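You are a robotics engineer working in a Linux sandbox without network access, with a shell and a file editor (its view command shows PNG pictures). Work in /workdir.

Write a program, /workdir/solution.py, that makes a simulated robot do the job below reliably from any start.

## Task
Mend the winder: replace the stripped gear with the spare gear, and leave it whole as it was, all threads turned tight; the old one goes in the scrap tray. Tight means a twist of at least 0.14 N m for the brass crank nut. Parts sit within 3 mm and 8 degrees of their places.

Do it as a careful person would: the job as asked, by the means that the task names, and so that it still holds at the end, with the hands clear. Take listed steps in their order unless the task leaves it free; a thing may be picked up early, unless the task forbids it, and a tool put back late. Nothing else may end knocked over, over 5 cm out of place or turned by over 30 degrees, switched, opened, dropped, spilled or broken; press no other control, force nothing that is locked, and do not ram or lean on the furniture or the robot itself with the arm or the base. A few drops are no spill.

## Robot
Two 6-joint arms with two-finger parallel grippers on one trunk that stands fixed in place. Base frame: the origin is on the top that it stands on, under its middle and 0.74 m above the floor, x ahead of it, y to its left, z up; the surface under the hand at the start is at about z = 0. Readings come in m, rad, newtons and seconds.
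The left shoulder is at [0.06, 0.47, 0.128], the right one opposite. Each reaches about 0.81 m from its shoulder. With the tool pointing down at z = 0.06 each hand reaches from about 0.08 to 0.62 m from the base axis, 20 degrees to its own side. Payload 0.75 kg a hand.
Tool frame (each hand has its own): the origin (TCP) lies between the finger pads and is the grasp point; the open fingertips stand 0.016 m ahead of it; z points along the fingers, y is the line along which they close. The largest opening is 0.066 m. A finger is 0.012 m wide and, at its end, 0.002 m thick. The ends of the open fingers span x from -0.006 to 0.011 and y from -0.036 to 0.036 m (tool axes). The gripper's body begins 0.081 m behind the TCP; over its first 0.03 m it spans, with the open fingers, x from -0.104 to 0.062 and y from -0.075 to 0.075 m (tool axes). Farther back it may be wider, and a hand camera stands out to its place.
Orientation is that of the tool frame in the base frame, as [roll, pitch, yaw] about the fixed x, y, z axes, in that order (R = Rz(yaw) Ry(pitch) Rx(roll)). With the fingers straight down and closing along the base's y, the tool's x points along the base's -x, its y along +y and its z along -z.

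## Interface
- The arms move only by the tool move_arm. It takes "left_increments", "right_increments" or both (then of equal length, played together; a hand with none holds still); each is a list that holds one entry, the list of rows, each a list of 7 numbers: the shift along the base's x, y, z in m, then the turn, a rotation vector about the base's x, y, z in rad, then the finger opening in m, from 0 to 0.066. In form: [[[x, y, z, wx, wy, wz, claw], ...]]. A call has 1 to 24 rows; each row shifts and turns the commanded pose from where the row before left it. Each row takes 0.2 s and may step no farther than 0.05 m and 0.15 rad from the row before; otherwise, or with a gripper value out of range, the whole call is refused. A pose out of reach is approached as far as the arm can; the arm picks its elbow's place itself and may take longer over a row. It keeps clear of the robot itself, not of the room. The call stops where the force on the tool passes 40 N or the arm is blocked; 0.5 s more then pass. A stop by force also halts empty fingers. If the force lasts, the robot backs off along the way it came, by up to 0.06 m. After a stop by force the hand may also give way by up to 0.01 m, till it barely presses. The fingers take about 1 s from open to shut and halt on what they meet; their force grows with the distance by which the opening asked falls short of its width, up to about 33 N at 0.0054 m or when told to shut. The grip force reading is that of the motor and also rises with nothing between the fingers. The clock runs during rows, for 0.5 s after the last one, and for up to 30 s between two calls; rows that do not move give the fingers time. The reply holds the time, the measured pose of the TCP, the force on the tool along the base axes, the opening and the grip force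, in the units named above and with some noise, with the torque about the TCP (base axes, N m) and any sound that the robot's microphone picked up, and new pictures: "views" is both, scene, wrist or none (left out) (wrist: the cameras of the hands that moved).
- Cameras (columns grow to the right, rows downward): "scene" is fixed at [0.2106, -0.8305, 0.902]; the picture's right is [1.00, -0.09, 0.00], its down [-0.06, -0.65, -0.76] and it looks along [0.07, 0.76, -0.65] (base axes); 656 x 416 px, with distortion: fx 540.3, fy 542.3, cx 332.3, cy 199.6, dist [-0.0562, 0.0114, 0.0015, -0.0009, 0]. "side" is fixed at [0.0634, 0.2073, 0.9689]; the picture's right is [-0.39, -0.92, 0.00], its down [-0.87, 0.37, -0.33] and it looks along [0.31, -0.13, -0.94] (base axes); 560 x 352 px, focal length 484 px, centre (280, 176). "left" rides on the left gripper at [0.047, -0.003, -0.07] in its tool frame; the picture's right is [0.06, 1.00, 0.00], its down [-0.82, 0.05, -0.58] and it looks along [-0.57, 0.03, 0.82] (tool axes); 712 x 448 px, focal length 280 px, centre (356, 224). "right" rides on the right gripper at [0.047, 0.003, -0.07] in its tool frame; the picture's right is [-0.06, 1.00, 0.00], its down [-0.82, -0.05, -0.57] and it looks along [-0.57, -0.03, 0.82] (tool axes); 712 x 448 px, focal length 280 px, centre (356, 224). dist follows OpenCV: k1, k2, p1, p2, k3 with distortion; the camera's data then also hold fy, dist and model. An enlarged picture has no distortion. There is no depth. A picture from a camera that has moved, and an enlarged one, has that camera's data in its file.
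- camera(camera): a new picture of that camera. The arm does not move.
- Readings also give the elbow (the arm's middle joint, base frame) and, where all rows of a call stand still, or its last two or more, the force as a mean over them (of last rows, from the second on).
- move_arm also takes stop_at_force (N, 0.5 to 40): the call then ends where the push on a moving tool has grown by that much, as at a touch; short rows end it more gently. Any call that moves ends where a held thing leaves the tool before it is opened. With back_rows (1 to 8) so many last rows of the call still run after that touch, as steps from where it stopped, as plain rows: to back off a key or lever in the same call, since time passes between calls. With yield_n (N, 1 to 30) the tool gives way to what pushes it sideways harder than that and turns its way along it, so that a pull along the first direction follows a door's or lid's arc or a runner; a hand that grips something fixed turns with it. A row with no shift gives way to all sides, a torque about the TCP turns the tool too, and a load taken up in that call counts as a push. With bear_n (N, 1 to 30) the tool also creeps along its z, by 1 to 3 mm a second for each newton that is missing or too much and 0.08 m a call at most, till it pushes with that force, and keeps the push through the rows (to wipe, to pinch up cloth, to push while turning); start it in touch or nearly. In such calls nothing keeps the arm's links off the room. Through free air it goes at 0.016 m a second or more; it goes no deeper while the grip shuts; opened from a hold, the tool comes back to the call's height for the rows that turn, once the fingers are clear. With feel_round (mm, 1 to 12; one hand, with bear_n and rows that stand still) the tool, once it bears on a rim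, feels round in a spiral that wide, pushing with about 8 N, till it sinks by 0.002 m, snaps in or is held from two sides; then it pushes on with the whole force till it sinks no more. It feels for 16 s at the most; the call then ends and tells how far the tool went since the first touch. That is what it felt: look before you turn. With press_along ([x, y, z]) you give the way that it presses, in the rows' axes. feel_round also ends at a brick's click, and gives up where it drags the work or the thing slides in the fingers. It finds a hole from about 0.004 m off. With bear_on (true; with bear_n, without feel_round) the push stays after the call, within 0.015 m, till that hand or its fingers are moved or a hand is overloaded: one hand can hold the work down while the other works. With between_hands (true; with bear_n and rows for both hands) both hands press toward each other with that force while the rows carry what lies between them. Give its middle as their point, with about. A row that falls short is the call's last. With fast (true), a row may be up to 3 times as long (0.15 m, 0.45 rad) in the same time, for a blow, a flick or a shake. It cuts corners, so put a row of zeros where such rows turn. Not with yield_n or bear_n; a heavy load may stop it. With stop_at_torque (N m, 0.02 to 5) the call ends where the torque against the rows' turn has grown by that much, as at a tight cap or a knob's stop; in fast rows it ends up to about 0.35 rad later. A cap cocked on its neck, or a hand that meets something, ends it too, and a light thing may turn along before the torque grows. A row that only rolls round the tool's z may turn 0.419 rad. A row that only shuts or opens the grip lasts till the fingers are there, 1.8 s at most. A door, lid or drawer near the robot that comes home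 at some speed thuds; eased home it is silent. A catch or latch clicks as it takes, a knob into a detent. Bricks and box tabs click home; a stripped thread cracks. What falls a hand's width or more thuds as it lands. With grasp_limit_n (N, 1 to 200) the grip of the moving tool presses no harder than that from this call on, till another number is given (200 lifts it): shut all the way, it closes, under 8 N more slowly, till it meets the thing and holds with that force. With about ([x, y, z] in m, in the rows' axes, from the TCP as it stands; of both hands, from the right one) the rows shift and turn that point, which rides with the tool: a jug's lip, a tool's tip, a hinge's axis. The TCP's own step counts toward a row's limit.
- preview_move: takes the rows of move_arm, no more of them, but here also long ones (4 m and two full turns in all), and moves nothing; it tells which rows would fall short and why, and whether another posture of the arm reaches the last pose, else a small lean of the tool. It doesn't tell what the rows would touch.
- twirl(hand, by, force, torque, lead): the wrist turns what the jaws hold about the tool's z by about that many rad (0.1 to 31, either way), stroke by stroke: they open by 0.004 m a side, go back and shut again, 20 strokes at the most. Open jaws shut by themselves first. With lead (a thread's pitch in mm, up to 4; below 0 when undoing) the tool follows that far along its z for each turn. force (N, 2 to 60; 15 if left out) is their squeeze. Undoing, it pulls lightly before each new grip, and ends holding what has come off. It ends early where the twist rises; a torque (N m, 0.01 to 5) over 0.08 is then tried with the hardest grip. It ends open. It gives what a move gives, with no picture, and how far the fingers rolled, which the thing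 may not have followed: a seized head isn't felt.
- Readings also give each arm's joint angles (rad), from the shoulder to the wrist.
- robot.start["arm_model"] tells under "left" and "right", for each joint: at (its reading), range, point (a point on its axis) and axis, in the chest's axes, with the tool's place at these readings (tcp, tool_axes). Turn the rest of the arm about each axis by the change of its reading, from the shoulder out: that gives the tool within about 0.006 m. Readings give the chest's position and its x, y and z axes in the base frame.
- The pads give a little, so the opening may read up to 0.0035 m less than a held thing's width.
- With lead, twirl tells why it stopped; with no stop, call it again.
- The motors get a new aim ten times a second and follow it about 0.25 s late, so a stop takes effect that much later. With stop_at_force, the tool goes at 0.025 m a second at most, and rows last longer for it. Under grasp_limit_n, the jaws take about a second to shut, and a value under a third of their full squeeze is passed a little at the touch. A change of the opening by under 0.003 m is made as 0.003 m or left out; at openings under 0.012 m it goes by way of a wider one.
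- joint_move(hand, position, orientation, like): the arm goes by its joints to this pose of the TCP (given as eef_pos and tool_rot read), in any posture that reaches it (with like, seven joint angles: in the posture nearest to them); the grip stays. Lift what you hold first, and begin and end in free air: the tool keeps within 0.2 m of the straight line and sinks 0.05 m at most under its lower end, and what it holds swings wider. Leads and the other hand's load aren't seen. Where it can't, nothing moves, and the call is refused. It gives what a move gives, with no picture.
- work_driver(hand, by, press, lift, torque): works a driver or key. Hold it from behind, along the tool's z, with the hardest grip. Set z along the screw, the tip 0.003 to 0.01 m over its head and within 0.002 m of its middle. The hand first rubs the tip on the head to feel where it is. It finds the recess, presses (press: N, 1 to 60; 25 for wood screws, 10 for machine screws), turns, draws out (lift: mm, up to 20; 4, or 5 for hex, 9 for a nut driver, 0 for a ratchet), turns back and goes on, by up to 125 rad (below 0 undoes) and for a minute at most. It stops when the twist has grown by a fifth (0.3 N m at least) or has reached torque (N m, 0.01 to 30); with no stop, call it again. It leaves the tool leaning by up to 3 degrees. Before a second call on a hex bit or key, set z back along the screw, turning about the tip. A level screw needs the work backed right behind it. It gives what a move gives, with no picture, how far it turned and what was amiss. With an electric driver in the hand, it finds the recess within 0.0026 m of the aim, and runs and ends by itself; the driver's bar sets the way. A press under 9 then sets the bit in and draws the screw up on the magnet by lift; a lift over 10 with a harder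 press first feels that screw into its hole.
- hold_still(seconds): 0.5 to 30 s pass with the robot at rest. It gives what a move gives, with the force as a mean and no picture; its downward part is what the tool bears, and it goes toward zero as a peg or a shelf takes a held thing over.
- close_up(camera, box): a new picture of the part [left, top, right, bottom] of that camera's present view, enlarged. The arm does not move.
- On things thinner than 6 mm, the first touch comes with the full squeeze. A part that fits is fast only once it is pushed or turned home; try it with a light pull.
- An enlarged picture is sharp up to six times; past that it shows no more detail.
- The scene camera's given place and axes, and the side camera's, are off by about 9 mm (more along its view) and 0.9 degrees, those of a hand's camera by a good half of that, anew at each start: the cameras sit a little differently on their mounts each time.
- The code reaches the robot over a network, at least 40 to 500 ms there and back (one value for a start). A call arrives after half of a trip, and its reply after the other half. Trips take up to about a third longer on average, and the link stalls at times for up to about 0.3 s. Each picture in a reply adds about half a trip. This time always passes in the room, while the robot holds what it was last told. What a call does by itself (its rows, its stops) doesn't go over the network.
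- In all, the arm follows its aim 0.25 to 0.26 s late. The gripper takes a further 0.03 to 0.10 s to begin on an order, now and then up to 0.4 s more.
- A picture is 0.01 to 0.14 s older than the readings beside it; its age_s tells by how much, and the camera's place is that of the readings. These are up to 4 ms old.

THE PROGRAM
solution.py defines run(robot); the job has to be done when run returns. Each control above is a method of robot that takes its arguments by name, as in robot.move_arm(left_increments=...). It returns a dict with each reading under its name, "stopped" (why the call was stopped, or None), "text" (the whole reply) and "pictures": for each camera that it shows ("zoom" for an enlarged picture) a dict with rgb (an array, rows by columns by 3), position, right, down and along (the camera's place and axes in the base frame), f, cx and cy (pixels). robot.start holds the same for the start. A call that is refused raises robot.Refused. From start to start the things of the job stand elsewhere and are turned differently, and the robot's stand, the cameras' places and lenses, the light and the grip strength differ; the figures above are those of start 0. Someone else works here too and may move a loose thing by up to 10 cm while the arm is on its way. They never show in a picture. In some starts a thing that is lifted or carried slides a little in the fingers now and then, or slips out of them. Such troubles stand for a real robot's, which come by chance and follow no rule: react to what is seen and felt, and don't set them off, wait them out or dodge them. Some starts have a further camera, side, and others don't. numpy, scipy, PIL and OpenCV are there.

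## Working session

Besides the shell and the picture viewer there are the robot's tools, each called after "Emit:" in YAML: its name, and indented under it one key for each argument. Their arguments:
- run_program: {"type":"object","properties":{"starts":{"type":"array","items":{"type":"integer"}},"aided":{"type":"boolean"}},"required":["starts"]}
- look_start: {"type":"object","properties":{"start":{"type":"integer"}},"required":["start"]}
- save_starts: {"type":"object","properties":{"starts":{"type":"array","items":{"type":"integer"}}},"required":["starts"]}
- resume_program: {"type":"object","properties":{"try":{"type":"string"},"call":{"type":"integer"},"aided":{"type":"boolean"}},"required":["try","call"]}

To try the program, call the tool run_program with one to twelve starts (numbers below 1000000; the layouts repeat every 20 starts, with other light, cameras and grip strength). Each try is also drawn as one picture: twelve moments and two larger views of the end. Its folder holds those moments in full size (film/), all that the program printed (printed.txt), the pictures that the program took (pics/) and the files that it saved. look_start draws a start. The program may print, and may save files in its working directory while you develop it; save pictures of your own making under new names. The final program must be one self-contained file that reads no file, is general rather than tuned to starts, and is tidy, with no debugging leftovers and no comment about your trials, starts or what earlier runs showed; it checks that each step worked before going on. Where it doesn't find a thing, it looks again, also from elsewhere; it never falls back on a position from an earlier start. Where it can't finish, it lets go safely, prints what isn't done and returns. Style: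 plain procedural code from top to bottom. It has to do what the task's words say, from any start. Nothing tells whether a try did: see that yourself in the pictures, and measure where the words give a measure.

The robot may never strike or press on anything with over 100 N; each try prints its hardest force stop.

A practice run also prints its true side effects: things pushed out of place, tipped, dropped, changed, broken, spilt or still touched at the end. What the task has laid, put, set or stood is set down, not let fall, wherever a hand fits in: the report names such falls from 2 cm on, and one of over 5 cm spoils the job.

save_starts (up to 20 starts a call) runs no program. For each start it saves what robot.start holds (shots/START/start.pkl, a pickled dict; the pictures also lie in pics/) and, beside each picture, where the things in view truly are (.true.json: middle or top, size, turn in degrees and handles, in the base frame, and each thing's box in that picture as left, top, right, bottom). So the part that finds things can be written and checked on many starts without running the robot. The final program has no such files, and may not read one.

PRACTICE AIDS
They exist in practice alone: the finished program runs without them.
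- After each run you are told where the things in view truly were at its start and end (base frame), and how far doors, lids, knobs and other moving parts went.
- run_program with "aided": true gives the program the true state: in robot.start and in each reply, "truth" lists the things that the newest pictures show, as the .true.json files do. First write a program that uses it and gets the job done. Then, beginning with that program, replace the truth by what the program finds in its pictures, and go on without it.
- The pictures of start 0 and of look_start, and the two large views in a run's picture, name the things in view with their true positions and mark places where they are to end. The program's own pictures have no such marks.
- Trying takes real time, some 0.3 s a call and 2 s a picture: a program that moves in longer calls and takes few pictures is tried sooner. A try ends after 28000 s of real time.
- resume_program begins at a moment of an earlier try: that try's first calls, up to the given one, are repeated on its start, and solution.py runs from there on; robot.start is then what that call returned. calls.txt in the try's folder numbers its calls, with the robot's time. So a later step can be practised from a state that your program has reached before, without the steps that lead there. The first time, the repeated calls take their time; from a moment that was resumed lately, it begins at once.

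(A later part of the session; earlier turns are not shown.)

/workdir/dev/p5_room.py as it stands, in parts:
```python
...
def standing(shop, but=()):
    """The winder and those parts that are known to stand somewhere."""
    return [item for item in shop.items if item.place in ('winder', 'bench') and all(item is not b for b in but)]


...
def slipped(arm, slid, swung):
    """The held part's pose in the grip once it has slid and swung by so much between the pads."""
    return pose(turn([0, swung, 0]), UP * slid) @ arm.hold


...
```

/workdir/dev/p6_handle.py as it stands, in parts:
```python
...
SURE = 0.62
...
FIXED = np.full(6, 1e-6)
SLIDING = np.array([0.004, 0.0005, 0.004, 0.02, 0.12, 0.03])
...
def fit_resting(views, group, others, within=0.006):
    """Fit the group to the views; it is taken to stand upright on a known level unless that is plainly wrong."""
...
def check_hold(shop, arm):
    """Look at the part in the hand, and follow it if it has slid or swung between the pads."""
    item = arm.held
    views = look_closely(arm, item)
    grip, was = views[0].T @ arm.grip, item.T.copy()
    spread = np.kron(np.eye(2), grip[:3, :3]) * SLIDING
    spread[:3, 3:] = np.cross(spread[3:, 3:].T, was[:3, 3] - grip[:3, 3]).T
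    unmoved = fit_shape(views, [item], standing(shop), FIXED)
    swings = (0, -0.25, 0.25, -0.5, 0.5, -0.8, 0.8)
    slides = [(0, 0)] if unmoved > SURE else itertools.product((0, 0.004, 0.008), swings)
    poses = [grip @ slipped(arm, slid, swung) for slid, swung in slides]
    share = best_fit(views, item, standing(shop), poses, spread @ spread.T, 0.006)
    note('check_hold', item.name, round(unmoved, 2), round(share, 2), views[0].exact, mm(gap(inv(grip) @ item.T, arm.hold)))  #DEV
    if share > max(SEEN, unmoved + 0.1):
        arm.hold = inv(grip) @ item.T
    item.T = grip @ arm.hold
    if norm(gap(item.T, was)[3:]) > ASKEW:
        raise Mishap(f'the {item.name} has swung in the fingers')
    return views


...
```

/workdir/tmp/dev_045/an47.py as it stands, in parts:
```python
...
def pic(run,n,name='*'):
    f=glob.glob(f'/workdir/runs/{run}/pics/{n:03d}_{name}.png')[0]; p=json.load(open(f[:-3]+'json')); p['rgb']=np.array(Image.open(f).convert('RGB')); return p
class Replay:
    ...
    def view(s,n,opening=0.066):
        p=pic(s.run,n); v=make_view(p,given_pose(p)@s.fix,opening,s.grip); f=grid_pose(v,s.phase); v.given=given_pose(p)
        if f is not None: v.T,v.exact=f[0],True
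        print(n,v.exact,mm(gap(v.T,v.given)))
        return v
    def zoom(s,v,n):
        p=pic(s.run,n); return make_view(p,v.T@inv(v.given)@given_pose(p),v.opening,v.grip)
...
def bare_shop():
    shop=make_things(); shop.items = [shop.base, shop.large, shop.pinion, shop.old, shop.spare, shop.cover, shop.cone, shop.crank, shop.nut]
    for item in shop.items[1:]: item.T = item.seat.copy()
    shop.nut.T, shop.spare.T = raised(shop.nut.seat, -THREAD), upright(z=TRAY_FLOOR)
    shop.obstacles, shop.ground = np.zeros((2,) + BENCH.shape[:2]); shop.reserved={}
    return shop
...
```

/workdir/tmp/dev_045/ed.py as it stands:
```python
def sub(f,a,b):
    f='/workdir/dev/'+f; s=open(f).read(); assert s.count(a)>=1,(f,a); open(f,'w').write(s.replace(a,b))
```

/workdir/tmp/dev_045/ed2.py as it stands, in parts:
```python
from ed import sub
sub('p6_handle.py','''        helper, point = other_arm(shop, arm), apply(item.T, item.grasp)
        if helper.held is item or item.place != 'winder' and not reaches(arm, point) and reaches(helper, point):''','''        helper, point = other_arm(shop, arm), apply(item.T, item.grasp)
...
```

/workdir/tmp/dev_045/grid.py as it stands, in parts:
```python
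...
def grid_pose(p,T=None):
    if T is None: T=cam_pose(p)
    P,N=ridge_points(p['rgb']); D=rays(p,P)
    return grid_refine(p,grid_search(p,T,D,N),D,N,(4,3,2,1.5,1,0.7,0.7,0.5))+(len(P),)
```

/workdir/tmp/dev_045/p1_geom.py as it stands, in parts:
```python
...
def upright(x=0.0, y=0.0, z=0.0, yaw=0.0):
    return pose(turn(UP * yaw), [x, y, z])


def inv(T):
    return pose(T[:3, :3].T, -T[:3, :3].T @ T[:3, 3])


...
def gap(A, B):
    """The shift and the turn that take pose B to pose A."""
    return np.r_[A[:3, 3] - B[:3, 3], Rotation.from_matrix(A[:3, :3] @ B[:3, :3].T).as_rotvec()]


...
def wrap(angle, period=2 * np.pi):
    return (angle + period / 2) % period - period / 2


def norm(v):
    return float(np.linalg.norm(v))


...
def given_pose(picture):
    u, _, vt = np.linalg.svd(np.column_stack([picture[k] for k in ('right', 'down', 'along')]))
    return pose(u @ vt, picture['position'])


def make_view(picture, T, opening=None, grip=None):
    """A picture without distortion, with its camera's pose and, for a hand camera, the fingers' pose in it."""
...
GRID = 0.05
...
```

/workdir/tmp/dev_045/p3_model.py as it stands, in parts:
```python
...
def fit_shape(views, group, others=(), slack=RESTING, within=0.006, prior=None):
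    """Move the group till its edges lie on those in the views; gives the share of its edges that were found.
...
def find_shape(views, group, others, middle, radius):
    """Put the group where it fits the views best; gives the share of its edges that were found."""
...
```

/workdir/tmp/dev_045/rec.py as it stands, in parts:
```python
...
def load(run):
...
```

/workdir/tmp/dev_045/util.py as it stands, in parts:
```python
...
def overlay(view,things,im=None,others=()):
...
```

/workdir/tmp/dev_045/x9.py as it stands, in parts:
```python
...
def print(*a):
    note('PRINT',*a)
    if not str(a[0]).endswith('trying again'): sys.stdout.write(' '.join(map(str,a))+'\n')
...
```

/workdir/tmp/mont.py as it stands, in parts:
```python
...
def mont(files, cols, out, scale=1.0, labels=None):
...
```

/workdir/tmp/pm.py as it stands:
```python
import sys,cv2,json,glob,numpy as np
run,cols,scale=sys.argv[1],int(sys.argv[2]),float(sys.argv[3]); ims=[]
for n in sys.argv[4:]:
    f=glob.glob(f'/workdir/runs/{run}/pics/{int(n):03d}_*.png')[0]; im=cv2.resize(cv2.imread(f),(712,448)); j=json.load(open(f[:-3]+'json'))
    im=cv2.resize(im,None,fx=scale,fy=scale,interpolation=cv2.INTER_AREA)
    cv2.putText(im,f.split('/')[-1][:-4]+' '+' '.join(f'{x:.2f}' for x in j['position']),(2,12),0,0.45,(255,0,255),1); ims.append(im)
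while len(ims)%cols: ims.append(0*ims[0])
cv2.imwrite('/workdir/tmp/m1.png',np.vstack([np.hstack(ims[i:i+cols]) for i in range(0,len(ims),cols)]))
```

```bash
cd /workdir; ls runs/046_start83/pics | awk -F_ '$1>=432 && $1<=542' | tr '\n' ' '; python3 tmp/pm.py 046_start83 3 0.6 433 439 440 450 479 520 521 536 540; python3 - <<'EOF'
import glob,json,numpy as np
j=json.load(open('/workdir/runs/046_start83/pics/439_left.json')); print(j)
EOF
```

```text
433_left.json 433_left.png 434_zoom.json 434_zoom.png 439_left.json 439_left.png 440_zoom.json 440_zoom.png 450_left.json 450_left.png 451_zoom.json 451_zoom.png 459_left.json 459_left.png 460_zoom.json 460_zoom.png 471_left.json 471_left.png 472_zoom.json 472_zoom.png 479_left.json 479_left.png 480_zoom.json 480_zoom.png 488_left.json 488_left.png 489_zoom.json 489_zoom.png 495_left.json 495_left.png 496_zoom.json 496_zoom.png 503_left.json 503_left.png 505_zoom.json 505_zoom.png 512_left.json 512_left.png 513_zoom.json 513_zoom.png 520_left.json 520_left.png 521_zoom.json 521_zoom.png 536_left.json 536_left.png 537_zoom.json 537_zoom.png 540_left.json 540_left.png 541_zoom.json 541_zoom.png {'position': [0.3066, 0.2115, 0.2368], 'right': [0.9936, 0.099, -0.0537], 'down': [0.1117, -0.8055, 0.582], 'along': [0.0143, -0.5843, -0.8114], 'f': 280.3, 'cx': 356.0, 'cy': 224.0, 'age_s': 0.03}
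```

View /workdir/tmp/m1.png

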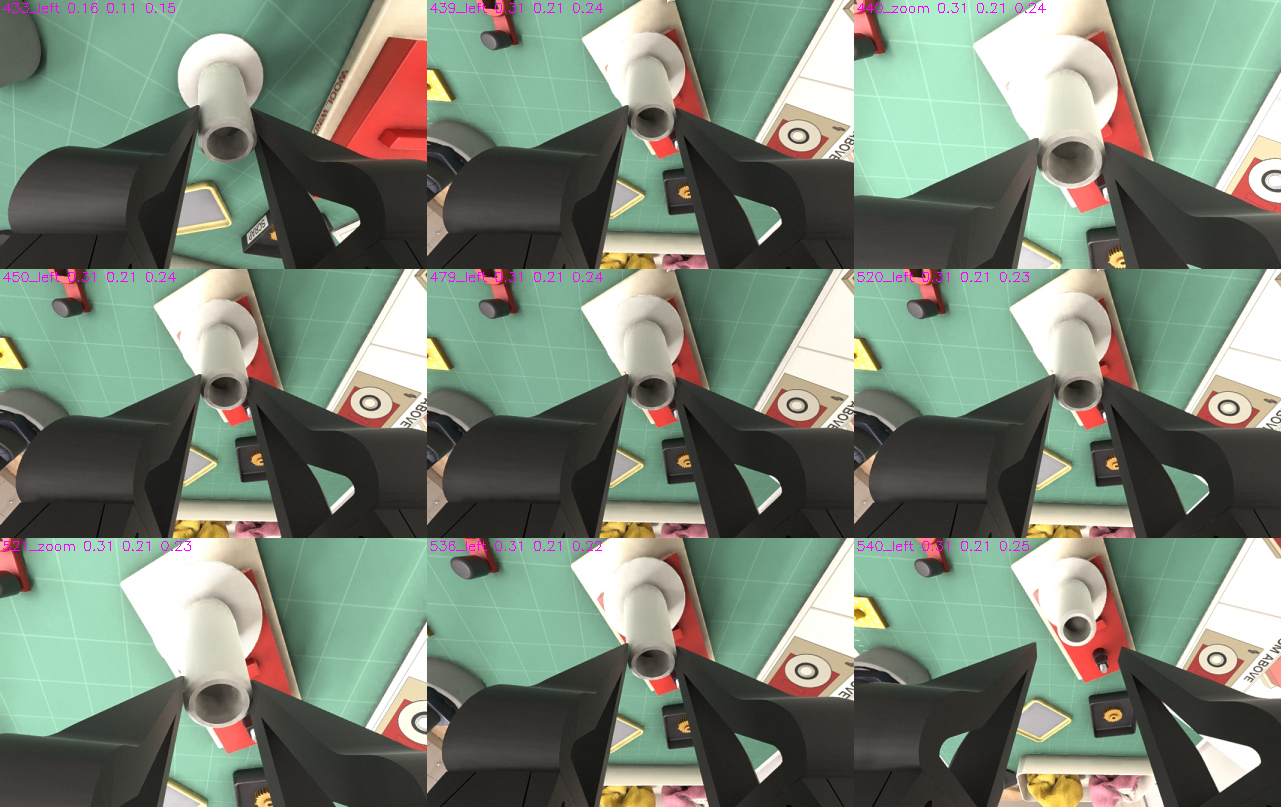

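```bash
cd /workdir/dev; cat rec.py calls.py; cat > an54.py <<'EOF'
import pickle,glob,numpy as np,sys
def loads(f):
    out=[]
    with open(f,'rb') as h:
        while True:
            try: out.append(pickle.load(h))
            except EOFError: return out
L=loads('/workdir/runs/044_start66/log.pkl'); print(len(L),type(L[0])); print({k:(v if np.size(v)<8 else '..') for k,v in L[300].items()} if isinstance(L[300],dict) else [type(x) for x in L[300]])
EOF
python3 an54.py
```

```text
import pickle, numpy as np, os, dbg
class Rec:
    """wraps robot; logs every call and reply (without rgb) to log.pkl"""
    def __init__(s, robot, n=0):
        s._r=robot; s.start=robot.start; s.Refused=robot.Refused; s.n=n; s.t=robot.start.get('time_s',0)
        s._f=open('log.pkl','wb'); s._dump('start',{},robot.start); dbg.ROBOT[0]=s
    def _dump(s,name,kw,r):
        d=dict(r); s.t=r.get('time_s',s.t)
        d['pictures']={c:{k:v for k,v in p.items() if k!='rgb'} for c,p in (r.get('pictures') or {}).items()}
        pickle.dump((s.n,name,kw,d),s._f); s._f.flush()
        odd={k:v for k,v in d.items() if not k.startswith(('left','right','chest')) and k not in('text','time_s','pictures','arm_model','stops so far','wall') and v}
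        if odd and name!='start': dbg.note('ODD',odd)
    def __getattr__(s,name):
        f=getattr(s._r,name)
        def g(**kw):
            s.n+=1
            t=dbg.time.time(); r=f(**kw); r['wall']=dbg.time.time()-t; s._dump(name,kw,r); return r
        return g
def load(run):
    import glob
    out=[]
    with open(glob.glob(f'/workdir/runs/{run}*/log.pkl')[0],'rb') as f:
        while True:
            try: out.append(pickle.load(f))
            except EOFError: break
    return out
import sys,rec,numpy as np
np.set_printoptions(precision=3,suppress=True,linewidth=200)
L=rec.load(sys.argv[1]); a,b=int(sys.argv[2]),int(sys.argv[3]); h=sys.argv[4]
for n,name,kw,r in L:
    if a<=n<=b:
        rows=kw.get(h+'_increments')
        if h+'_eef_pos' not in r: print(n,name); continue
        print(n,name,len(rows[0]) if rows else '-', (np.array(rows[0])[:,:3].sum(0)*1e3).round(1) if rows else '', 'pos',(np.array(r[h+'_eef_pos'])*1e3).round(1),'F',r[h+'_wrist_force'],'w',r[h+'_grip_width'],'q',np.array(r[h+'_joint angles'])[[0,1,3,4,5,6]],(r['stopped'] or '')[:40])
914 <class 'tuple'>
[<class 'int'>, <class 'str'>, <class 'dict'>, <class 'dict'>]
```

```bash
cd /workdir; grep -l "force on the tool passed" runs/0[34]*/out.txt runs/04*/printed.txt | head -40; grep -h -A1 -B3 "passed its limit at 4[01] N" runs/03[79]_*/out.txt runs/044_*/out.txt | cut -c1-160 | head -40; for f in runs/037_* runs/039_* runs/044_*; do echo -n "$f: "; grep -c " blocked" $f/out.txt; done | tr '\n' ' '
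```

```text
runs/031_start36/out.txt
runs/038_start21/out.txt
runs/038_start35/out.txt
runs/044_start66/out.txt
runs/045_start66/out.txt
runs/040_start54/printed.txt
runs/045_start66/printed.txt
runs/046_start83/printed.txt
runs/037_start40: 5 runs/037_start41: 1 runs/037_start42: 0 runs/037_start43: 3 runs/037_start44: 0 runs/037_start46: 0 runs/037_start47: 1 runs/037_start48: 0 runs/037_start49: 1 runs/037_start50: 2 runs/037_start51: 4 runs/037_start52: 0 runs/039_start20: 0 runs/039_start21: 0 runs/039_start22: 0 runs/039_start24: 0 runs/039_start26: 0 runs/039_start27: 0 runs/039_start30: 0 runs/039_start35: 0 runs/044_start41: 3 runs/044_start47: 0 runs/044_start53: 0 runs/044_start58: 1 runs/044_start60: 0 runs/044_start66: 0 runs/044_start69: 0 runs/044_start75: 0 
```

```bash
cd /workdir/dev; cat > an54.py <<'EOF'
import pickle,glob,numpy as np,sys,rec,re
rows=[]
for d in sorted(glob.glob('/workdir/runs/03[79]_*')+glob.glob('/workdir/runs/044_*')):
    run=d.split('/')[-1]; L={n:(kw,r) for n,name,kw,r in rec.load(run)}
    for line in open(d+'/out.txt'):
        m=re.match(r'(\d+) v\d+\s+dip (\S+) (\S+) (\S+) (\S+)',line)
        if m:
            n=int(m[1]); kw,r=L[n]; h='left' if 'left_increments' in kw else 'right'
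            p=np.array(r[h+'_eef_pos']); lever=np.hypot(p[0]-0.06,abs(p[1]-(0.47 if h=='left' else -0.47)))
            R=np.array(kw[h+'_increments'][0]); z=np.cumsum(R[:,2])
            rows.append((run,n,float(m[2]),float(m[3]),float(m[4]),float(m[5]),lever,np.linalg.norm(r[h+'_wrist_force']),r[h+'_wrist_force'][2],z.min()*1e3,z[-1]*1e3))
A=np.array([r[1:] for r in rows],float)
for ang in (0.022,0.028):
  for lo,hi in ((0.2,0.33),(0.33,0.4),(0.4,0.46),(0.46,0.7)):
    k=(A[:,1]==ang)&(A[:,3]<0.3)&(A[:,5]>=lo)&(A[:,5]<hi)
    if k.any(): print(ang,lo,hi,k.sum(),'|F| after relax: median %.1f p95 %.1f max %.1f'%(np.median(A[k,6]),np.percentile(A[k,6],95),A[k,6].max()),'peak cmd mm %.1f, end %.1f'%(np.median(A[k,8]),np.median(A[k,9])))
for r in sorted(rows,key=lambda r:-r[7])[:12]: print(r[0],np.round(r[1:],2))
EOF
python3 an54.py; grep -B8 -A6 " blocked" ../runs/037_start40/out.txt | cut -c1-150 | head -70
```

```text
0.022 0.2 0.33 74 |F| after relax: median 12.2 p95 16.3 max 18.5 peak cmd mm -8.1, end -3.6
0.022 0.33 0.4 30 |F| after relax: median 9.4 p95 14.4 max 14.7 peak cmd mm -9.9, end -3.3
0.022 0.4 0.46 62 |F| after relax: median 9.4 p95 14.8 max 16.4 peak cmd mm -11.9, end -3.9
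0.022 0.46 0.7 75 |F| after relax: median 8.3 p95 18.4 max 27.0 peak cmd mm -15.6, end -4.8
0.028 0.33 0.4 18 |F| after relax: median 10.2 p95 13.5 max 14.4 peak cmd mm -16.4, end -9.8
0.028 0.4 0.46 38 |F| after relax: median 9.6 p95 14.6 max 17.7 peak cmd mm -19.8, end -11.9
0.028 0.46 0.7 40 |F| after relax: median 10.8 p95 15.7 max 20.9 peak cmd mm -22.6, end -12.9
037_start41 [ 3.190e+02  2.000e-02  0.000e+00  1.300e-01  5.700e+00  5.600e-01
  2.703e+01  1.100e+00 -1.420e+01 -2.200e+00]
044_start66 [ 3.93e+02  2.00e-02  0.00e+00  3.10e-01  1.20e+00  5.50e-01  2.62e+01
  1.50e+00 -1.56e+01 -3.70e+00]
044_start66 [ 3.920e+02  2.000e-02  0.000e+00  4.000e-01  1.500e+00  5.500e-01
  2.569e+01 -6.000e-01 -2.420e+01 -1.230e+01]
044_start69 [ 3.610e+02  2.000e-02  0.000e+00  8.000e-02  2.000e+00  5.500e-01
  2.372e+01  1.060e+01 -2.520e+01 -1.330e+01]
037_start51 [ 2.370e+02  2.000e-02  0.000e+00  4.000e-01  2.600e+00  5.500e-01
  2.368e+01  1.000e-01 -2.470e+01 -1.270e+01]
037_start49 [ 4.700e+02  2.000e-02  0.000e+00  5.700e-01  8.000e+01  5.000e-01
  2.322e+01 -9.700e+00 -2.160e+01 -1.110e+01]
037_start43 [ 2.590e+02  2.000e-02  0.000e+00  1.200e-01  2.100e+00  5.500e-01
  2.214e+01  1.060e+01 -2.530e+01 -1.330e+01]
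039_start20 [ 4.090e+02  2.000e-02  0.000e+00  4.000e-02  1.800e+00  5.500e-01
  2.199e+01  9.600e+00 -2.710e+01 -1.510e+01]
037_start44 [ 2.900e+02  2.000e-02  0.000e+00  3.400e-01  1.700e+00  5.300e-01
  2.166e+01  1.000e-01 -2.320e+01 -1.190e+01]
044_start66 [ 6.630e+02  3.000e-02  0.000e+00  2.900e-01  1.145e+02  4.900e-01
  2.087e+01  1.000e-01 -2.470e+01 -1.450e+01]
044_start66 [ 6.580e+02  2.000e-02  0.000e+00  4.400e-01  1.274e+02  4.900e-01
  2.042e+01 -3.700e+00 -2.120e+01 -1.130e+01]
037_start43 [ 2.870e+02  2.000e-02  0.000e+00  5.100e-01  5.100e+00  5.300e-01
  2.038e+01 -2.200e+00 -2.240e+01 -1.130e+01]
360 v81  entry [0.5 0.2 37.8 | 0.2 -0.2 0.0]
361 v81   dip 0.022 0.0 0.77 68.2
361 v81  in [-0.6 -0.3 30.0 | -0.1 0.8 0.0]
367 v81   settled 5 [0.5 0.1 0.4 | 0.1 -0.4 -0.1]
367 v81  entry [0.6 0.9 21.4 | 0.6 -0.4 -0.1]
368 v81   dip 0.022 0.0 0.4 56.7
369 v81   dip 0.022 0.0 0.05 56.7
370 v81   dip 0.022 0.015 0.2 56.6
370 v81  blocked [1.3 0.9 18.4 | 0.3 0.2 -0.3]
374 v82   fits [(np.float64(0.66), 0.81, '[399.2 7.6 110.2 | 1.6 -5.6 -68.3]')]
374 v82 check_hold cover 0.81 0.81 True [-0.0 0.0 -0.0 | -0.1 0.0 -0.0]
374 v82 sight winder 0.86 True [355.8 111.2 0.0 | -0.0 0.0 -68.4] d [0.2 -0.1 -0.0 | -0.0 0.0 0.0]
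374 v82     apart [355.8 111.2 0.0 | -0.0 0.0 -68.4] [112.3 2.1 110.2 | 1.6 -5.7 -0.0] [49.7 -0.4 16.0 | 0.0 -0.0 -0.2]
377 v83   fits [(np.float64(0.74), 0.89, '[355.8 110.9 71.5 | -0.3 -0.1 -68.4]')]
377 v83 check_hold cover 0.91 0.89 True [0.0 0.1 -0.1 | 0.0 0.2 -0.0]
--
381 v83  entry [-0.0 0.2 38.6 | 0.2 -0.3 -0.1]
382 v83   dip 0.022 0.0 1.01 66.4
382 v83  in [-1.0 -0.3 28.2 | -0.2 0.8 -0.2]
388 v83   settled 5 [0.1 -0.5 -0.1 | -0.4 -0.2 0.1]
388 v83  entry [1.2 0.1 20.9 | 0.2 -0.8 0.1]
389 v83   dip 0.022 0.0 0.46 56.2
390 v83   dip 0.022 0.0 0.02 56.2
391 v83   dip 0.022 0.015 0.17 56.1
391 v83  blocked [1.7 0.4 17.9 | -0.1 -0.2 -0.1]
395 v84   fits [(np.float64(0.63), 0.78, '[398.9 7.9 113.1 | 1.5 -5.5 -68.5]')]
395 v84 check_hold cover 0.64 0.78 True [-0.0 0.2 -0.1 | -0.4 0.0 -0.0]
395 v84 sight winder 0.86 True [355.7 111.2 0.0 | -0.0 0.0 -68.3] d [-0.1 -0.0 -0.0 | -0.0 0.0 0.1]
395 v84     apart [355.7 111.2 0.0 | -0.0 0.0 -68.3] [112.0 2.0 113.1 | 1.5 -5.5 -0.2] [49.7 -0.4 16.0 | 0.0 -0.0 -0.2]
398 v85   fits [(np.float64(0.73), 0.88, '[356.4 110.5 71.1 | -0.3 -0.2 -68.6]')]
398 v85 check_hold cover 0.89 0.88 True [0.1 0.0 -0.0 | 0.1 0.2 -0.0]
401 v85   settled 2 [0.0 -0.3 -0.1 | 0.1 0.0 -0.2]
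401 v85  entry [0.7 0.1 38.0 | 0.2 -0.2 -0.2]
402 v85   dip 0.022 0.0 0.81 67.5
402 v85  in [-0.4 -0.2 29.4 | -0.1 0.7 -0.3]
407 v85   settled 4 [-0.2 -0.4 0.5 | 0.1 -0.1 0.2]
407 v85  entry [0.9 -0.1 21.5 | 0.2 -0.3 0.2]
408 v85   dip 0.022 0.0 0.28 56.2
409 v85   dip 0.022 0.015 0.04 56.3
409 v85  blocked [0.5 0.1 18.2 | 0.1 -0.0 0.1]
413 v86   fits [(np.float64(0.64), 0.79, '[397.5 8.7 106.3 | 1.3 -4.8 -68.6]')]
413 v86 check_hold cover 0.79 0.79 True [-0.0 0.0 -0.0 | -0.2 0.0 -0.0]
413 v86 sight winder 0.85 True [355.7 111.0 0.0 | -0.0 0.0 -68.3] d [-0.0 -0.2 -0.0 | -0.0 0.0 0.1]
413 v86     apart [355.7 111.0 0.0 | -0.0 0.0 -68.3] [110.5 1.0 106.3 | 1.3 -5.0 -0.3] [49.7 -0.4 16.0 | 0.0 -0.0 -0.2]
417 v87   fits [(np.float64(0.74), 0.89, '[355.9 112.4 72.8 | 0.0 -0.3 -68.1]')]
417 v87 check_hold cover 0.9 0.89 True [0.1 0.1 -0.1 | -0.1 0.2 -0.0]
--
421 v87  entry [0.7 0.5 38.2 | 0.1 -0.5 0.1]
422 v87   dip 0.022 0.0 1.04 65.9
422 v87  in [-1.0 0.1 27.9 | -0.2 0.8 0.1]
428 v87   settled 5 [0.5 0.5 1.1 | 0.2 0.0 0.2]
428 v87  entry [0.2 0.8 22.1 | 0.2 -0.1 0.2]
429 v87   dip 0.022 0.0 0.41 55.4
430 v87   dip 0.022 0.0 0.17 54.2
431 v87   dip 0.022 0.015 0.18 53.2
431 v87  blocked [1.2 1.3 15.1 | -0.0 0.2 0.1]
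435 v88   fits [(np.float64(0.72), 0.87, '[397.7 6.1 99.9 | 0.9 -6.4 -68.1]'), (np.float64(0.72), 0.87, '[397.7 6.1 99.9 | 0.9 -6.4 -68.1]'), (np.floa
435 v88 check_hold cover 0.37 0.87 True [0.1 -0.7 -0.2 | 1.6 0.3 -0.0]
435 v88 sight winder 0.82 True [355.5 110.9 0.0 | -0.0 0.0 -68.2] d [-0.2 -0.0 0.0 | -0.0 0.0 0.0]
435 v88     apart [355.5 110.9 0.0 | -0.0 0.0 -68.2] [113.0 0.3 99.9 | 0.9 -6.4 0.2] [49.7 -0.4 16.0 | 0.0 -0.0 -0.2]
439 v89   fits [(np.float64(0.75), 0.9, '[356.0 111.3 74.7 | -0.4 0.1 -68.2]')]
439 v89 check_hold cover 0.8 0.9 True [0.1 0.2 -0.1 | -0.3 0.2 -0.0]
--
441 v89  entry [0.8 -0.2 38.3 | -0.1 -0.5 0.0]
442 v89   dip 0.022 0.0 0.92 66.6
442 v89  in [-0.5 0.2 28.8 | -0.4 0.5 0.0]
444 v89   settled 1 [0.3 -0.2 0.5 | 0.1 -0.0 0.1]
444 v89  entry [0.8 0.4 21.5 | 0.2 -0.3 0.1]
445 v89   dip 0.022 0.0 0.33 56.1
446 v89   dip 0.022 0.0 -0.03 56.1
```

```bash
cd /workdir/dev; ls ../runs/046_start83/pics | grep png | head -14 | tr '\n' ' '; grep -n "def grid_pose" -A42 p1_geom.py; grep -n "^GRID" p1_geom.py; grep -n "def behind_fingers" -B1 -A14 p1_geom.py
```

```text
000_left.png 000_right.png 000_scene.png 000_side.png 008_left.png 010_left.png 013_left.png 015_left.png 018_left.png 021_right.png 024_right.png 027_right.png 029_right.png 032_right.png 224:def grid_pose(view, phase):
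225-    """The camera's true pose near view.T and its covariance, or None where too little of the grid shows."""
226-    marks, along = grid_marks(view)
227-    if len(marks) < 150:
228-        return None
229-    T, info, share = grid_fit(view, view.T, marks, along, phase)
230-    if share < 0.7:
231-        other = grid_fit(view, grid_search(view.T, marks, along, phase), marks, along, phase)
232-        if other[2] > share + 0.05:
233-            T, info, share = other
234-    T[:2, 3] = view.T[:2, 3] + wrap(T[:2, 3] - view.T[:2, 3], GRID)
235-    return (T, 2.0 * np.linalg.inv(info)) if share > 0.5 else None
236-
237-
238-# ---------------------------------------------------------------- the fingers in a hand camera's picture
239-# The grip frame has the tool's axes and lies on the last joint's axis, level with the very ends of the fingers.
240-
241-FINGER = np.array([[0.0138, 0.0160, -0.03], [0.0083, 0.0015, 0], [0.0083, -0.0001, 0],
242-                   [-0.0017, -0.0001, 0], [-0.0124, 0.0029, -0.03]])
243-
244-
245-def finger_outline(opening, side):
246-    return (FINGER + [0, opening / 2, 0]) * [1, side, 1]
247-
248-
249-def behind_fingers(view, pixels, margin=2.5):
250-    hidden = np.zeros(pixels.shape[:-1], bool)
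251-    if view.grip is not None:
252-        for side in (-1, 1):
253-            outline = project(view, apply(view.T @ view.grip, finger_outline(view.opening, side)))
254-            within = np.ones_like(hidden)
255-            for a, b in zip(outline[:-1], outline[1:]):
256-                within &= (pixels - a) @ unit(np.array([b[1] - a[1], a[0] - b[0]])) * side > -margin
257-            hidden |= within
258-    return hidden
259-
260-
261-def peak(response, reach):
262-    """The offset and height of the highest point in each row, for rows sampled every half pixel."""
263-    rows = np.arange(len(response))
264-    i = np.clip(np.argmax(response, 1), 1, response.shape[1] - 2)
265-    a, b, c = response[rows, i - 1], response[rows, i], response[rows, i + 1]
266-    offset = (i + np.clip(0.5 * (a - c) / np.minimum(a - 2 * b + c, -1e-6), -1, 1)) / 2 - reach
140:GRID = 0.05
248-
249:def behind_fingers(view, pixels, margin=2.5):
250-    hidden = np.zeros(pixels.shape[:-1], bool)
251-    if view.grip is not None:
252-        for side in (-1, 1):
253-            outline = project(view, apply(view.T @ view.grip, finger_outline(view.opening, side)))
254-            within = np.ones_like(hidden)
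255-            for a, b in zip(outline[:-1], outline[1:]):
256-                within &= (pixels - a) @ unit(np.array([b[1] - a[1], a[0] - b[0]])) * side > -margin
257-            hidden |= within
258-    return hidden
259-
260-
261-def peak(response, reach):
262-    """The offset and height of the highest point in each row, for rows sampled every half pixel."""
263-    rows = np.arange(len(response))
```

```bash
cd /workdir/dev; cat > an55.py <<'EOF'
from an47 import *
run='046_start83'
r=Replay(run,'left',[8,10,13,15,18])
best=None
p=pic(run,10); v=make_view(p,given_pose(p),0.066,r.grip); f=grid_pose(v,np.zeros(2)); d=gap(v.T@r.grip,f[0]@r.grip)[:2]; r.phase=wrap(d,GRID); print('phase',r.phase)
vs=[r.view(n) for n in (8,10,13,15,18)]
shop=bare_shop(); winder=[i for i in shop.items if i is not shop.spare]
print(find_shape(vs,winder,[],(0.3,0),0.5),mm(shop.base.T))
shop.spare.T=shop.base.T@shop.spare.seat
for i in (shop.base,shop.large,shop.pinion,shop.spare,shop.cover): i.place='winder'
v=r.view(433,0.0297); z=r.zoom(v,434); cone=shop.cone
g=v.T@r.grip; cone.T=upright(*g[:2,3],0); print(fit_resting([v,z],[cone],standing(shop),0.006),mm(cone.T)); hold=inv(g)@cone.T; print('hold',mm(hold))
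sets=[]
for n,m in ((439,440),(450,451),(459,460),(471,472),(479,480),(488,489),(495,496),(503,505),(512,513),(520,521),(536,537)):
    v=r.view(n,0.028); sets.append((n,[v,r.zoom(v,m)]))
pickle.dump((shop,hold,sets),open('../tmp/r83.pkl','wb'))
EOF
python3 an55.py; cat > an56.py <<'EOF'
from an47 import *
shop,hold,sets=pickle.load(open('../tmp/r83.pkl','rb')); item=shop.cone; arm=Record(hold=hold,held=item); ims=[]
for n,views in sets:
    grip=views[0].T@views[0].grip; was=item.T=grip@hold
    spread = np.kron(np.eye(2), grip[:3, :3]) * SLIDING
    spread[:3, 3:] = np.cross(spread[3:, 3:].T, was[:3, 3] - grip[:3, 3]).T
    unmoved = fit_shape(views, [item], standing(shop), FIXED); out=[]
    for slid in (0,0.004,0.008,0.012,0.016):
        item.T=grip@slipped(arm,slid,0); s=fit_shape(views,[item],standing(shop),spread@spread.T,0.006); d=gap(inv(grip)@item.T,hold)
        out.append(f'{s:.2f}/{d[2]*1e3:.1f}/{np.degrees(d[4]):.0f}')
        if n==439 and slid in(0,0.012): ims.append(overlay(views[1],[item]))
    print(n,round(unmoved,2),out)
mont(ims,2,'/workdir/tmp/m1.png',0.9,['0','12'])
EOF
python3 an56.py
```

```text
fingers 0.968
phase [-0.02 -0.01]
8 True [-2.8 2.4 2.2 | 2.9 -2.0 -0.9]
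10 True [-4.5 -2.5 -0.1 | 1.9 -2.8 -0.5]
13 True [-8.7 1.6 -0.3 | 0.8 -3.3 -0.6]
15 True [-8.2 1.5 -0.4 | 0.1 -3.4 -0.9]
18 True [-2.7 -0.7 0.7 | 1.6 -3.0 -0.9]
0.8695121951219512 [333.1 133.9 0.0 | -0.0 -0.0 -59.5]
433 True [-8.0 4.4 -0.2 | 0.1 -3.2 -2.1]
  free cone 0.82 [187.0 73.5 1.0 | 0.2 0.2 0.0]
0.687806307813653 [187.0 73.5 -0.0 | -0.0 -0.0 0.0]
hold [2.0 0.0 63.5 | -180.0 0.0 120.2]
439 True [-5.5 8.9 2.0 | 0.8 -3.2 -1.7]
450 True [-5.4 9.0 2.1 | 0.7 -3.2 -1.7]
459 True [-5.5 8.7 2.2 | 0.7 -3.2 -1.7]
471 True [-5.3 8.8 2.1 | 0.7 -3.2 -1.7]
479 True [-5.5 8.7 2.1 | 0.8 -3.2 -1.7]
488 True [-5.4 8.8 2.3 | 0.8 -3.2 -1.7]
495 True [-5.5 8.8 2.2 | 0.8 -3.2 -1.7]
503 True [-5.4 8.8 2.0 | 0.8 -3.2 -1.7]
512 True [-5.4 9.0 2.0 | 0.7 -3.2 -1.7]
520 True [-5.7 8.8 2.3 | 0.7 -3.2 -1.7]
536 True [-5.4 9.3 2.1 | 0.8 -3.2 -1.8]
439 0.12 ['0.20/0.5/0', '0.18/4.1/-0', '0.28/14.3/1', '0.59/17.4/0', '0.60/17.5/0']
450 0.11 ['0.18/1.1/2', '0.19/3.5/1', '0.38/15.3/3', '0.61/17.4/1', '0.61/17.5/1']
459 0.11 ['0.17/0.5/1', '0.17/3.9/1', '0.31/13.4/2', '0.61/17.4/1', '0.61/17.5/1']
471 0.08 ['0.15/0.3/2', '0.16/6.0/3', '0.36/13.2/4', '0.57/17.2/2', '0.58/17.3/2']
479 0.08 ['0.11/0.4/2', '0.08/4.1/2', '0.26/12.2/4', '0.59/16.8/3', '0.59/16.9/3']
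488 0.09 ['0.10/0.2/2', '0.10/2.1/1', '0.17/12.6/2', '0.40/17.0/5', '0.63/16.1/6']
495 0.07 ['0.10/0.2/3', '0.06/3.5/2', '0.21/13.8/3', '0.37/17.8/5', '0.38/18.0/6']
503 0.07 ['0.10/0.6/3', '0.11/2.8/1', '0.17/13.3/2', '0.38/17.2/6', '0.37/17.8/6']
512 0.08 ['0.15/0.9/4', '0.08/3.2/2', '0.19/12.5/2', '0.35/17.3/5', '0.36/17.5/5']
520 0.08 ['0.10/-2.0/1', '0.10/6.7/3', '0.56/15.3/5', '0.59/15.4/5', '0.60/15.6/5']
536 0.1 ['0.16/-1.4/3', '0.15/2.9/4', '0.21/13.2/3', '0.67/15.1/7', '0.67/15.1/7']
```

View /workdir/tmp/m1.png

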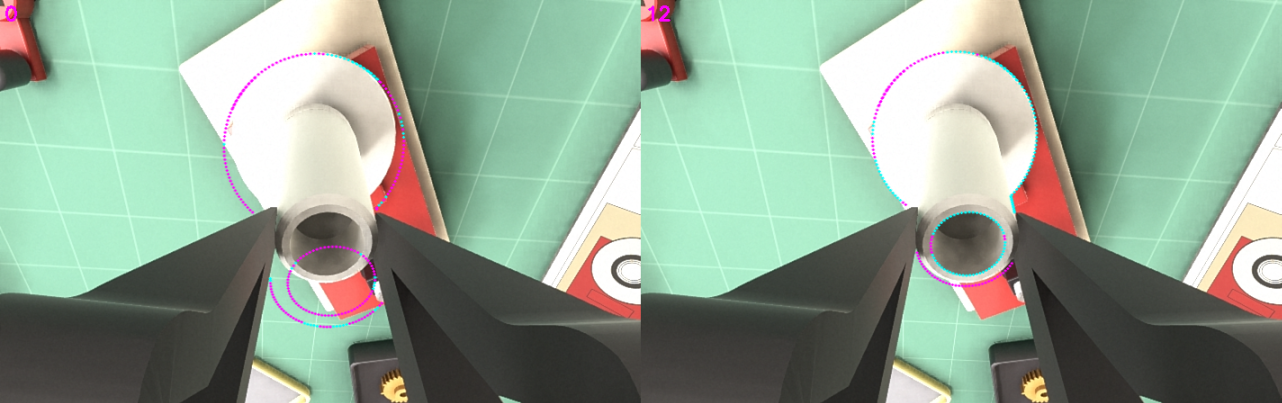

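```bash
cd /workdir/dev; cat > ed9.py <<'EOF'
from ed import sub
sub('p6_handle.py','''    swings = (0, -0.25, 0.25, -0.5, 0.5, -0.8, 0.8)
    slides = [(0, 0)] if unmoved > SURE else itertools.product((0, 0.004, 0.008), swings)
    poses = [grip @ slipped(arm, slid, swung) for slid, swung in slides]
''','''    slides, swings = np.arange(0, 0.025 if item is shop.cone else 0.009, 0.004), (0, -0.25, 0.25, -0.5, 0.5, -0.8, 0.8)
    slips = [(0, 0)] if unmoved > SURE else itertools.product(slides, swings)
    poses = [grip @ slipped(arm, slid, swung) for slid, swung in slips]
''')
EOF
PYTHONPATH=. python3 ed9.py; cat > an57.py <<'EOF'
from an47 import *
import p6_handle
shop,hold,sets=pickle.load(open('../tmp/r83.pkl','rb')); item=shop.cone
def check(shop,arm,views):
    def lc(arm,item):
        item.T=views[0].T@arm.grip@arm.hold; return views
    p6_handle.look_closely=lc; t=time.time()
    try: check_hold(shop,arm)
    except Mishap as m: print('   MISHAP',m)
    print('   took',round(time.time()-t,1))
arm=Record(hold=hold,held=item,grip=sets[0][1][0].grip)
print('--- in sequence')
for n,views in sets:
    print(n); check(shop,arm,views); print('   hold now',mm(gap(arm.hold,hold)))
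EOF
python3 an57.py | grep -v fits | cut -c1-160; grep -h "check_hold cone" ../runs/03[79]_*/out.txt ../runs/044_*/out.txt | awk '{print $5}' | sort -n | awk '{a[NR]=$1} END{print NR, a[1],a[2],a[3],a[5],a[int(NR/10)],a[int(NR/2)]}'; grep "check_hold" ../runs/03[79]_*/out.txt ../runs/044_*/out.txt | awk '$6<0.55' | cut -c1-150
```

```text
--- in sequence
439
check_hold cone 0.12 0.61 True [0.4 -0.5 17.5 | 0.5 0.4 0.0]
   took 9.8
   hold now [0.4 -0.5 17.5 | 0.5 0.4 0.0]
450
check_hold cone 0.48 0.65 True [1.0 -0.1 0.2 | 0.1 0.7 -0.0]
   took 8.1
   hold now [1.5 -0.6 17.7 | 0.6 1.1 0.0]
459
check_hold cone 0.62 0.61 True [0.0 0.1 -0.1 | -0.1 0.0 0.0]
   took 0.4
   hold now [1.5 -0.6 17.7 | 0.6 1.1 0.0]
471
check_hold cone 0.37 0.6 True [1.7 0.6 1.8 | -0.2 1.8 -0.0]
   took 8.0
   hold now [3.2 -0.0 19.5 | 0.4 2.9 -0.0]
479
check_hold cone 0.35 0.59 True [1.5 -2.6 -1.6 | 1.8 0.7 -0.3]
   took 8.1
   hold now [4.6 -2.6 17.9 | 2.2 3.6 -0.3]
488
check_hold cone 0.22 0.64 True [4.4 -1.5 -1.2 | 1.0 3.1 -0.2]
   took 8.1
   hold now [9.1 -4.2 16.7 | 3.2 6.7 -0.5]
495
check_hold cone 0.34 0.6 True [2.8 -1.2 -1.5 | 0.7 1.8 -0.2]
   took 8.2
   hold now [11.9 -5.4 15.2 | 4.0 8.5 -0.8]
503
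check_hold cone 0.59 0.61 True [-0.4 0.4 -0.1 | -0.2 -0.3 0.1]
   took 7.8
   hold now [11.9 -5.4 15.2 | 4.0 8.5 -0.8]
512
check_hold cone 0.51 0.58 True [-0.7 0.4 -0.3 | -0.3 -0.6 0.1]
   took 7.6
   hold now [11.9 -5.4 15.2 | 4.0 8.5 -0.8]
520
check_hold cone 0.3 0.63 True [-5.2 2.2 0.6 | -1.4 -3.6 0.6]
   took 7.7
   hold now [6.7 -3.1 15.8 | 2.5 4.9 -0.1]
536
check_hold cone 0.39 0.71 True [2.6 0.4 -0.2 | -0.3 1.9 0.1]
   took 8.2
   hold now [9.3 -2.7 15.6 | 2.2 6.8 -0.1]
69 0.13 0.35 0.43 0.45 0.45 0.63
../runs/037_start52/out.txt:263 v59 check_hold stripped gear 0.53 0.96 True [0.4 0.0 4.4 | -0.0 0.5 0.0]
../runs/044_start66/out.txt:349 v91 check_hold stripped gear 0.44 0.61 True [-1.4 0.0 8.1 | -0.1 -2.5 0.3]
```

View /workdir/runs/046_start88/film.png

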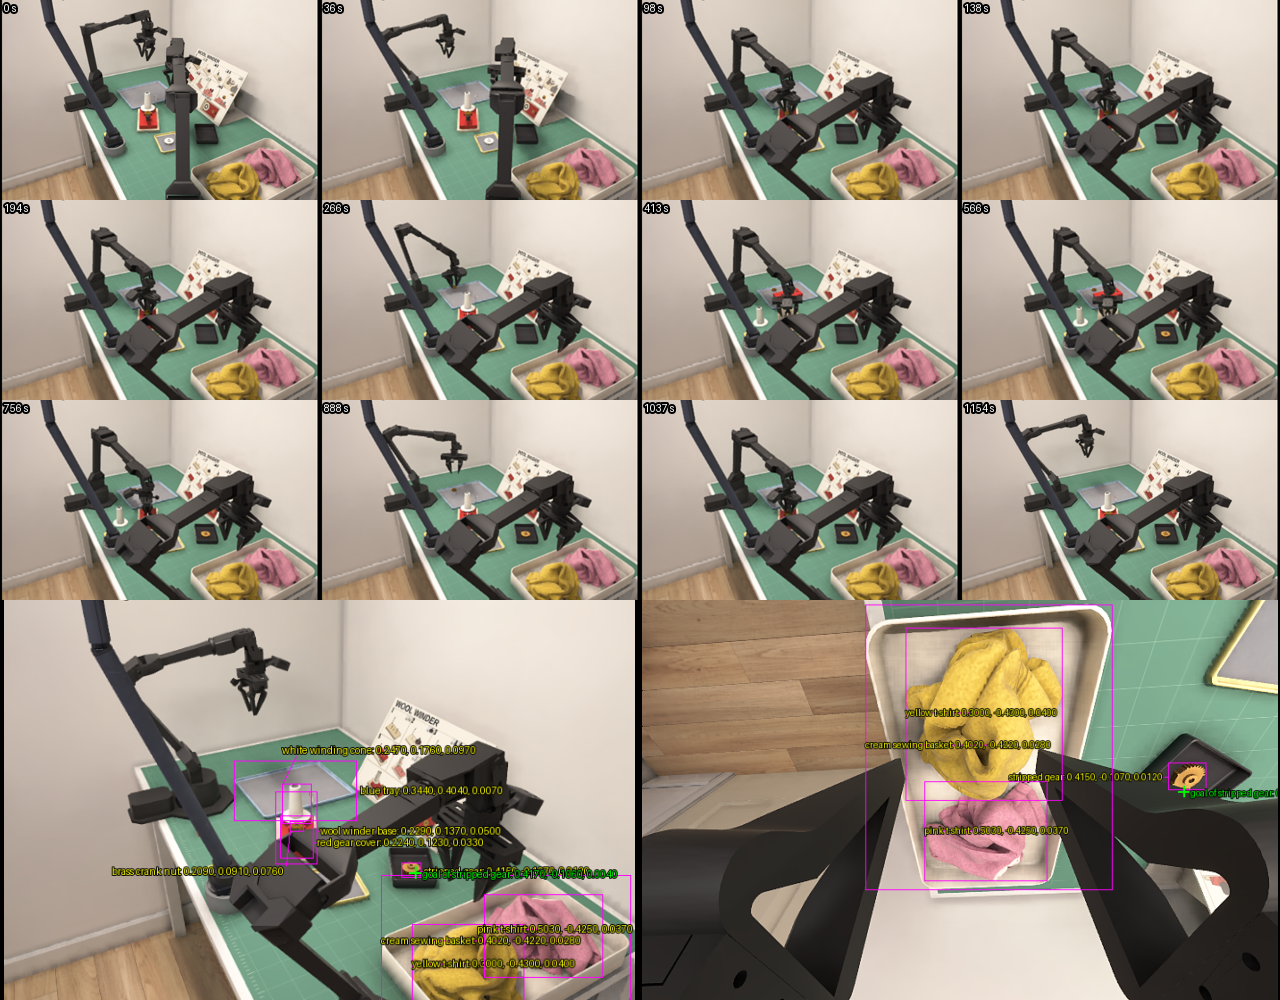

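```bash
cd /workdir; grep -h "check_hold cone" runs/03[79]_*/out.txt runs/044_*/out.txt | awk '$5<0.45' | cut -c1-150; python3 - <<'EOF'
import glob,json,numpy as np
out=[]
for f in sorted(glob.glob('/workdir/runs/046_start88/pics/*_left.json')):
    n=int(f.split('/')[-1][:3]); j=json.load(open(f))
    if 150<n<560: out.append(f"{n}:{np.round(np.array(j['position'])*1e3).astype(int).tolist()}".replace(' ',''))
print(' '.join(out))
EOF
```

```text
465 v97 check_hold cone 0.43 0.64 True [0.1 0.1 -1.0 | -0.1 0.3 -0.0]
210 v45 check_hold cone 0.35 0.8 True [0.1 -0.4 5.2 | 0.1 0.4 -0.0]
665 v194 check_hold cone 0.13 0.75 True [2.7 -0.1 -0.0 | 0.2 2.6 -0.0]
164:[249,106,166] 184:[248,106,168] 190:[249,106,166] 193:[249,104,190] 198:[276,519,117] 209:[220,129,185] 215:[222,132,140] 218:[224,131,177] 223:[321,121,108] 232:[201,165,243] 241:[200,166,198] 245:[201,167,232] 249:[64,223,166] 259:[183,149,169] 264:[184,149,121] 270:[344,415,135] 280:[244,183,148] 289:[245,184,102] 295:[49,-64,105] 338:[215,-117,136] 351:[205,-39,131] 359:[206,-39,91] 366:[246,183,140] 383:[246,184,103] 387:[246,184,146] 392:[347,415,161] 396:[327,487,288] 398:[239,402,285] 400:[262,280,282] 403:[373,449,286] 406:[264,376,285] 409:[294,245,281] 414:[387,288,156] 424:[388,288,111] 431:[223,16,213] 434:[268,116,178] 445:[222,17,212] 449:[267,116,180] 467:[267,116,124] 471:[268,116,172] 474:[223,202,185] 478:[87,233,192] 487:[90,232,146] 493:[203,190,232] 506:[202,188,198] 510:[202,187,242] 514:[190,121,185] 518:[322,118,130] 528:[321,120,86] 534:[221,132,177] 544:[221,130,139] 548:[222,128,185] 555:[290,432,138]
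```

```bash
cd /workdir; cat > tmp/ends046.py <<'EOF'
import numpy as np
# per start: base, cover, cone, crank, nut at the start and at the end (x, y, turn), and the spare at the end
D={
77:([(.221,.084,-77),(.224,.071,-77),(.211,.127,-77),(.236,.020,-77),(.232,.036,-77)],[(.220,.084,-77),(.223,.071,-77),(.211,.127,-78),(.234,.021,-78),(.231,.036,0)],(.218,.091)),
78:([(.305,.093,-84),(.307,.079,-84),(.301,.136,-84),(.312,.027,-84),(.310,.043,-84)],[(.304,.093,-85),(.305,.080,-85),(.300,.136,-84),(.309,.027,-85),(.308,.043,0)],(.303,.101)),
79:([(.401,-.114,-68),(.406,-.127,-68),(.384,-.074,-68),(.426,-.175,-68),(.420,-.161,-68)],[(.401,-.116,-68),(.407,-.128,-68),(.385,-.075,-68),(.426,-.177,-68),(.419,-.162,0)],(.398,-.109)),
80:([(.356,.108,-68),(.361,.095,-68),(.339,.149,-68),(.380,.047,-68),(.375,.062,-68)],[(.355,.108,-68),(.359,.094,-69),(.339,.148,-67),(.379,.047,-68),(.373,.061,0)],(.352,.115)),
81:([(.243,.130,-111),(.238,.117,-111),(.258,.171,-111),(.220,.068,-110),(.225,.083,-111)],[(.241,.130,-111),(.236,.116,-111),(.256,.170,-112),(.217,.068,-111),(.223,.083,0)],(.243,.137)),
82:([(.398,.144,-87),(.399,.130,-87),(.396,.188,-87),(.401,.079,-87),(.401,.094,-87)],[(.397,.141,-88),(.397,.127,-88),(.396,.184,-89),(.398,.075,-87),(.398,.091,0)],(.396,.148)),
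83:([(.332,.123,-59),(.339,.111,-59),(.310,.161,-59),(.365,.066,-59),(.357,.080,-59)],[(.331,.123,-60),(.339,.111,-59),(.309,.161,-62),(.365,.067,-59),(.357,.080,0)],(.328,.130)),
84:([(.381,.090,-102),(.378,.077,-102),(.391,.133,-102),(.368,.026,-102),(.371,.041,-102)],[(.380,.089,-103),(.377,.075,-103),(.389,.131,-103),(.365,.025,-103),(.369,.040,0)],(.382,.096)),
85:([(.192,.092,-100),(.189,.078,-100),(.199,.135,-100),(.180,.027,-100),(.183,.042,-100)],[(.191,.092,-100),(.188,.078,-100),(.199,.135,-99),(.179,.027,-100),(.182,.043,0)],(.192,.099)),
86:([(.370,.087,-131),(.360,.077,-131),(.399,.120,-131),(.326,.038,-131),(.337,.050,-131)],[(.368,.088,-132),(.360,.077,-132),(.398,.120,-131),(.325,.038,-131),(.335,.050,0)],(.373,.093)),
87:([(.214,-.082,-135),(.204,-.092,-135),(.245,-.051,-135),(.167,-.128,-135),(.178,-.117,-135)],[(.213,-.083,-135),(.202,-.092,-135),(.243,-.052,-135),(.166,-.128,-136),(.177,-.118,0)],(.218,-.077)),
88:([(.229,.139,-114),(.223,.126,-114),(.247,.179,-114),(.202,.079,-114),(.208,.093,-114)],[(.229,.137,-113),(.224,.123,-113),(.247,.176,-114),(.204,.076,-113),(.209,.091,0)],(.233,.144))}
def rel(b,p):
    a=np.radians(b[2]); d=np.array(p[:2])-b[:2]; return np.array([d@[np.cos(a),np.sin(a)],d@[-np.sin(a),np.cos(a)]])*1e3
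for s,(A,B,sp) in D.items():
    off=[np.linalg.norm(rel(A[0],a)-rel(B[0],b)) for a,b in zip(A[1:],B[1:])]+[np.linalg.norm(rel(B[0],sp)-[-7.5,0])]
    turn=[abs((b[2]-B[0][2])-(a[2]-A[0][2])) for a,b in zip(A[1:4],B[1:4])]
    print(s,'mm off (cover cone crank nut spare)',np.round(off,1),'deg',turn)
EOF
python3 tmp/ends046.py
```

```text
77 mm off (cover cone crank nut spare) [0.  1.  1.4 0.  0.4] deg [0, 1, 1]
78 mm off (cover cone crank nut spare) [1.3 0.8 0.9 0.1 0.6] deg [0, 1, 0]
79 mm off (cover cone crank nut spare) [1.4 1.4 0.  1.4 0.2] deg [0, 0, 0]
80 mm off (cover cone crank nut spare) [1.4 1.4 0.  1.4 0.2] deg [1, 1, 0]
81 mm off (cover cone crank nut spare) [1.  1.  1.  0.  0.7] deg [0, 1, 1]
82 mm off (cover cone crank nut spare) [0.8 1.1 1.3 1.1 0.9] deg [0, 1, 1]
83 mm off (cover cone crank nut spare) [1.2 0.8 2.5 1.8 0.9] deg [1, 2, 1]
84 mm off (cover cone crank nut spare) [1.1 1.9 0.9 0.2 0.4] deg [0, 0, 0]
85 mm off (cover cone crank nut spare) [0.  1.  0.  1.  0.5] deg [0, 1, 0]
86 mm off (cover cone crank nut spare) [2.5 0.7 2.6 1.7 0.6] deg [0, 1, 1]
87 mm off (cover cone crank nut spare) [1.4 1.  1.  0.  0.8] deg [0, 0, 1]
88 mm off (cover cone crank nut spare) [1.2 1.5 1.1 0.4 1.1] deg [0, 1, 0]
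```

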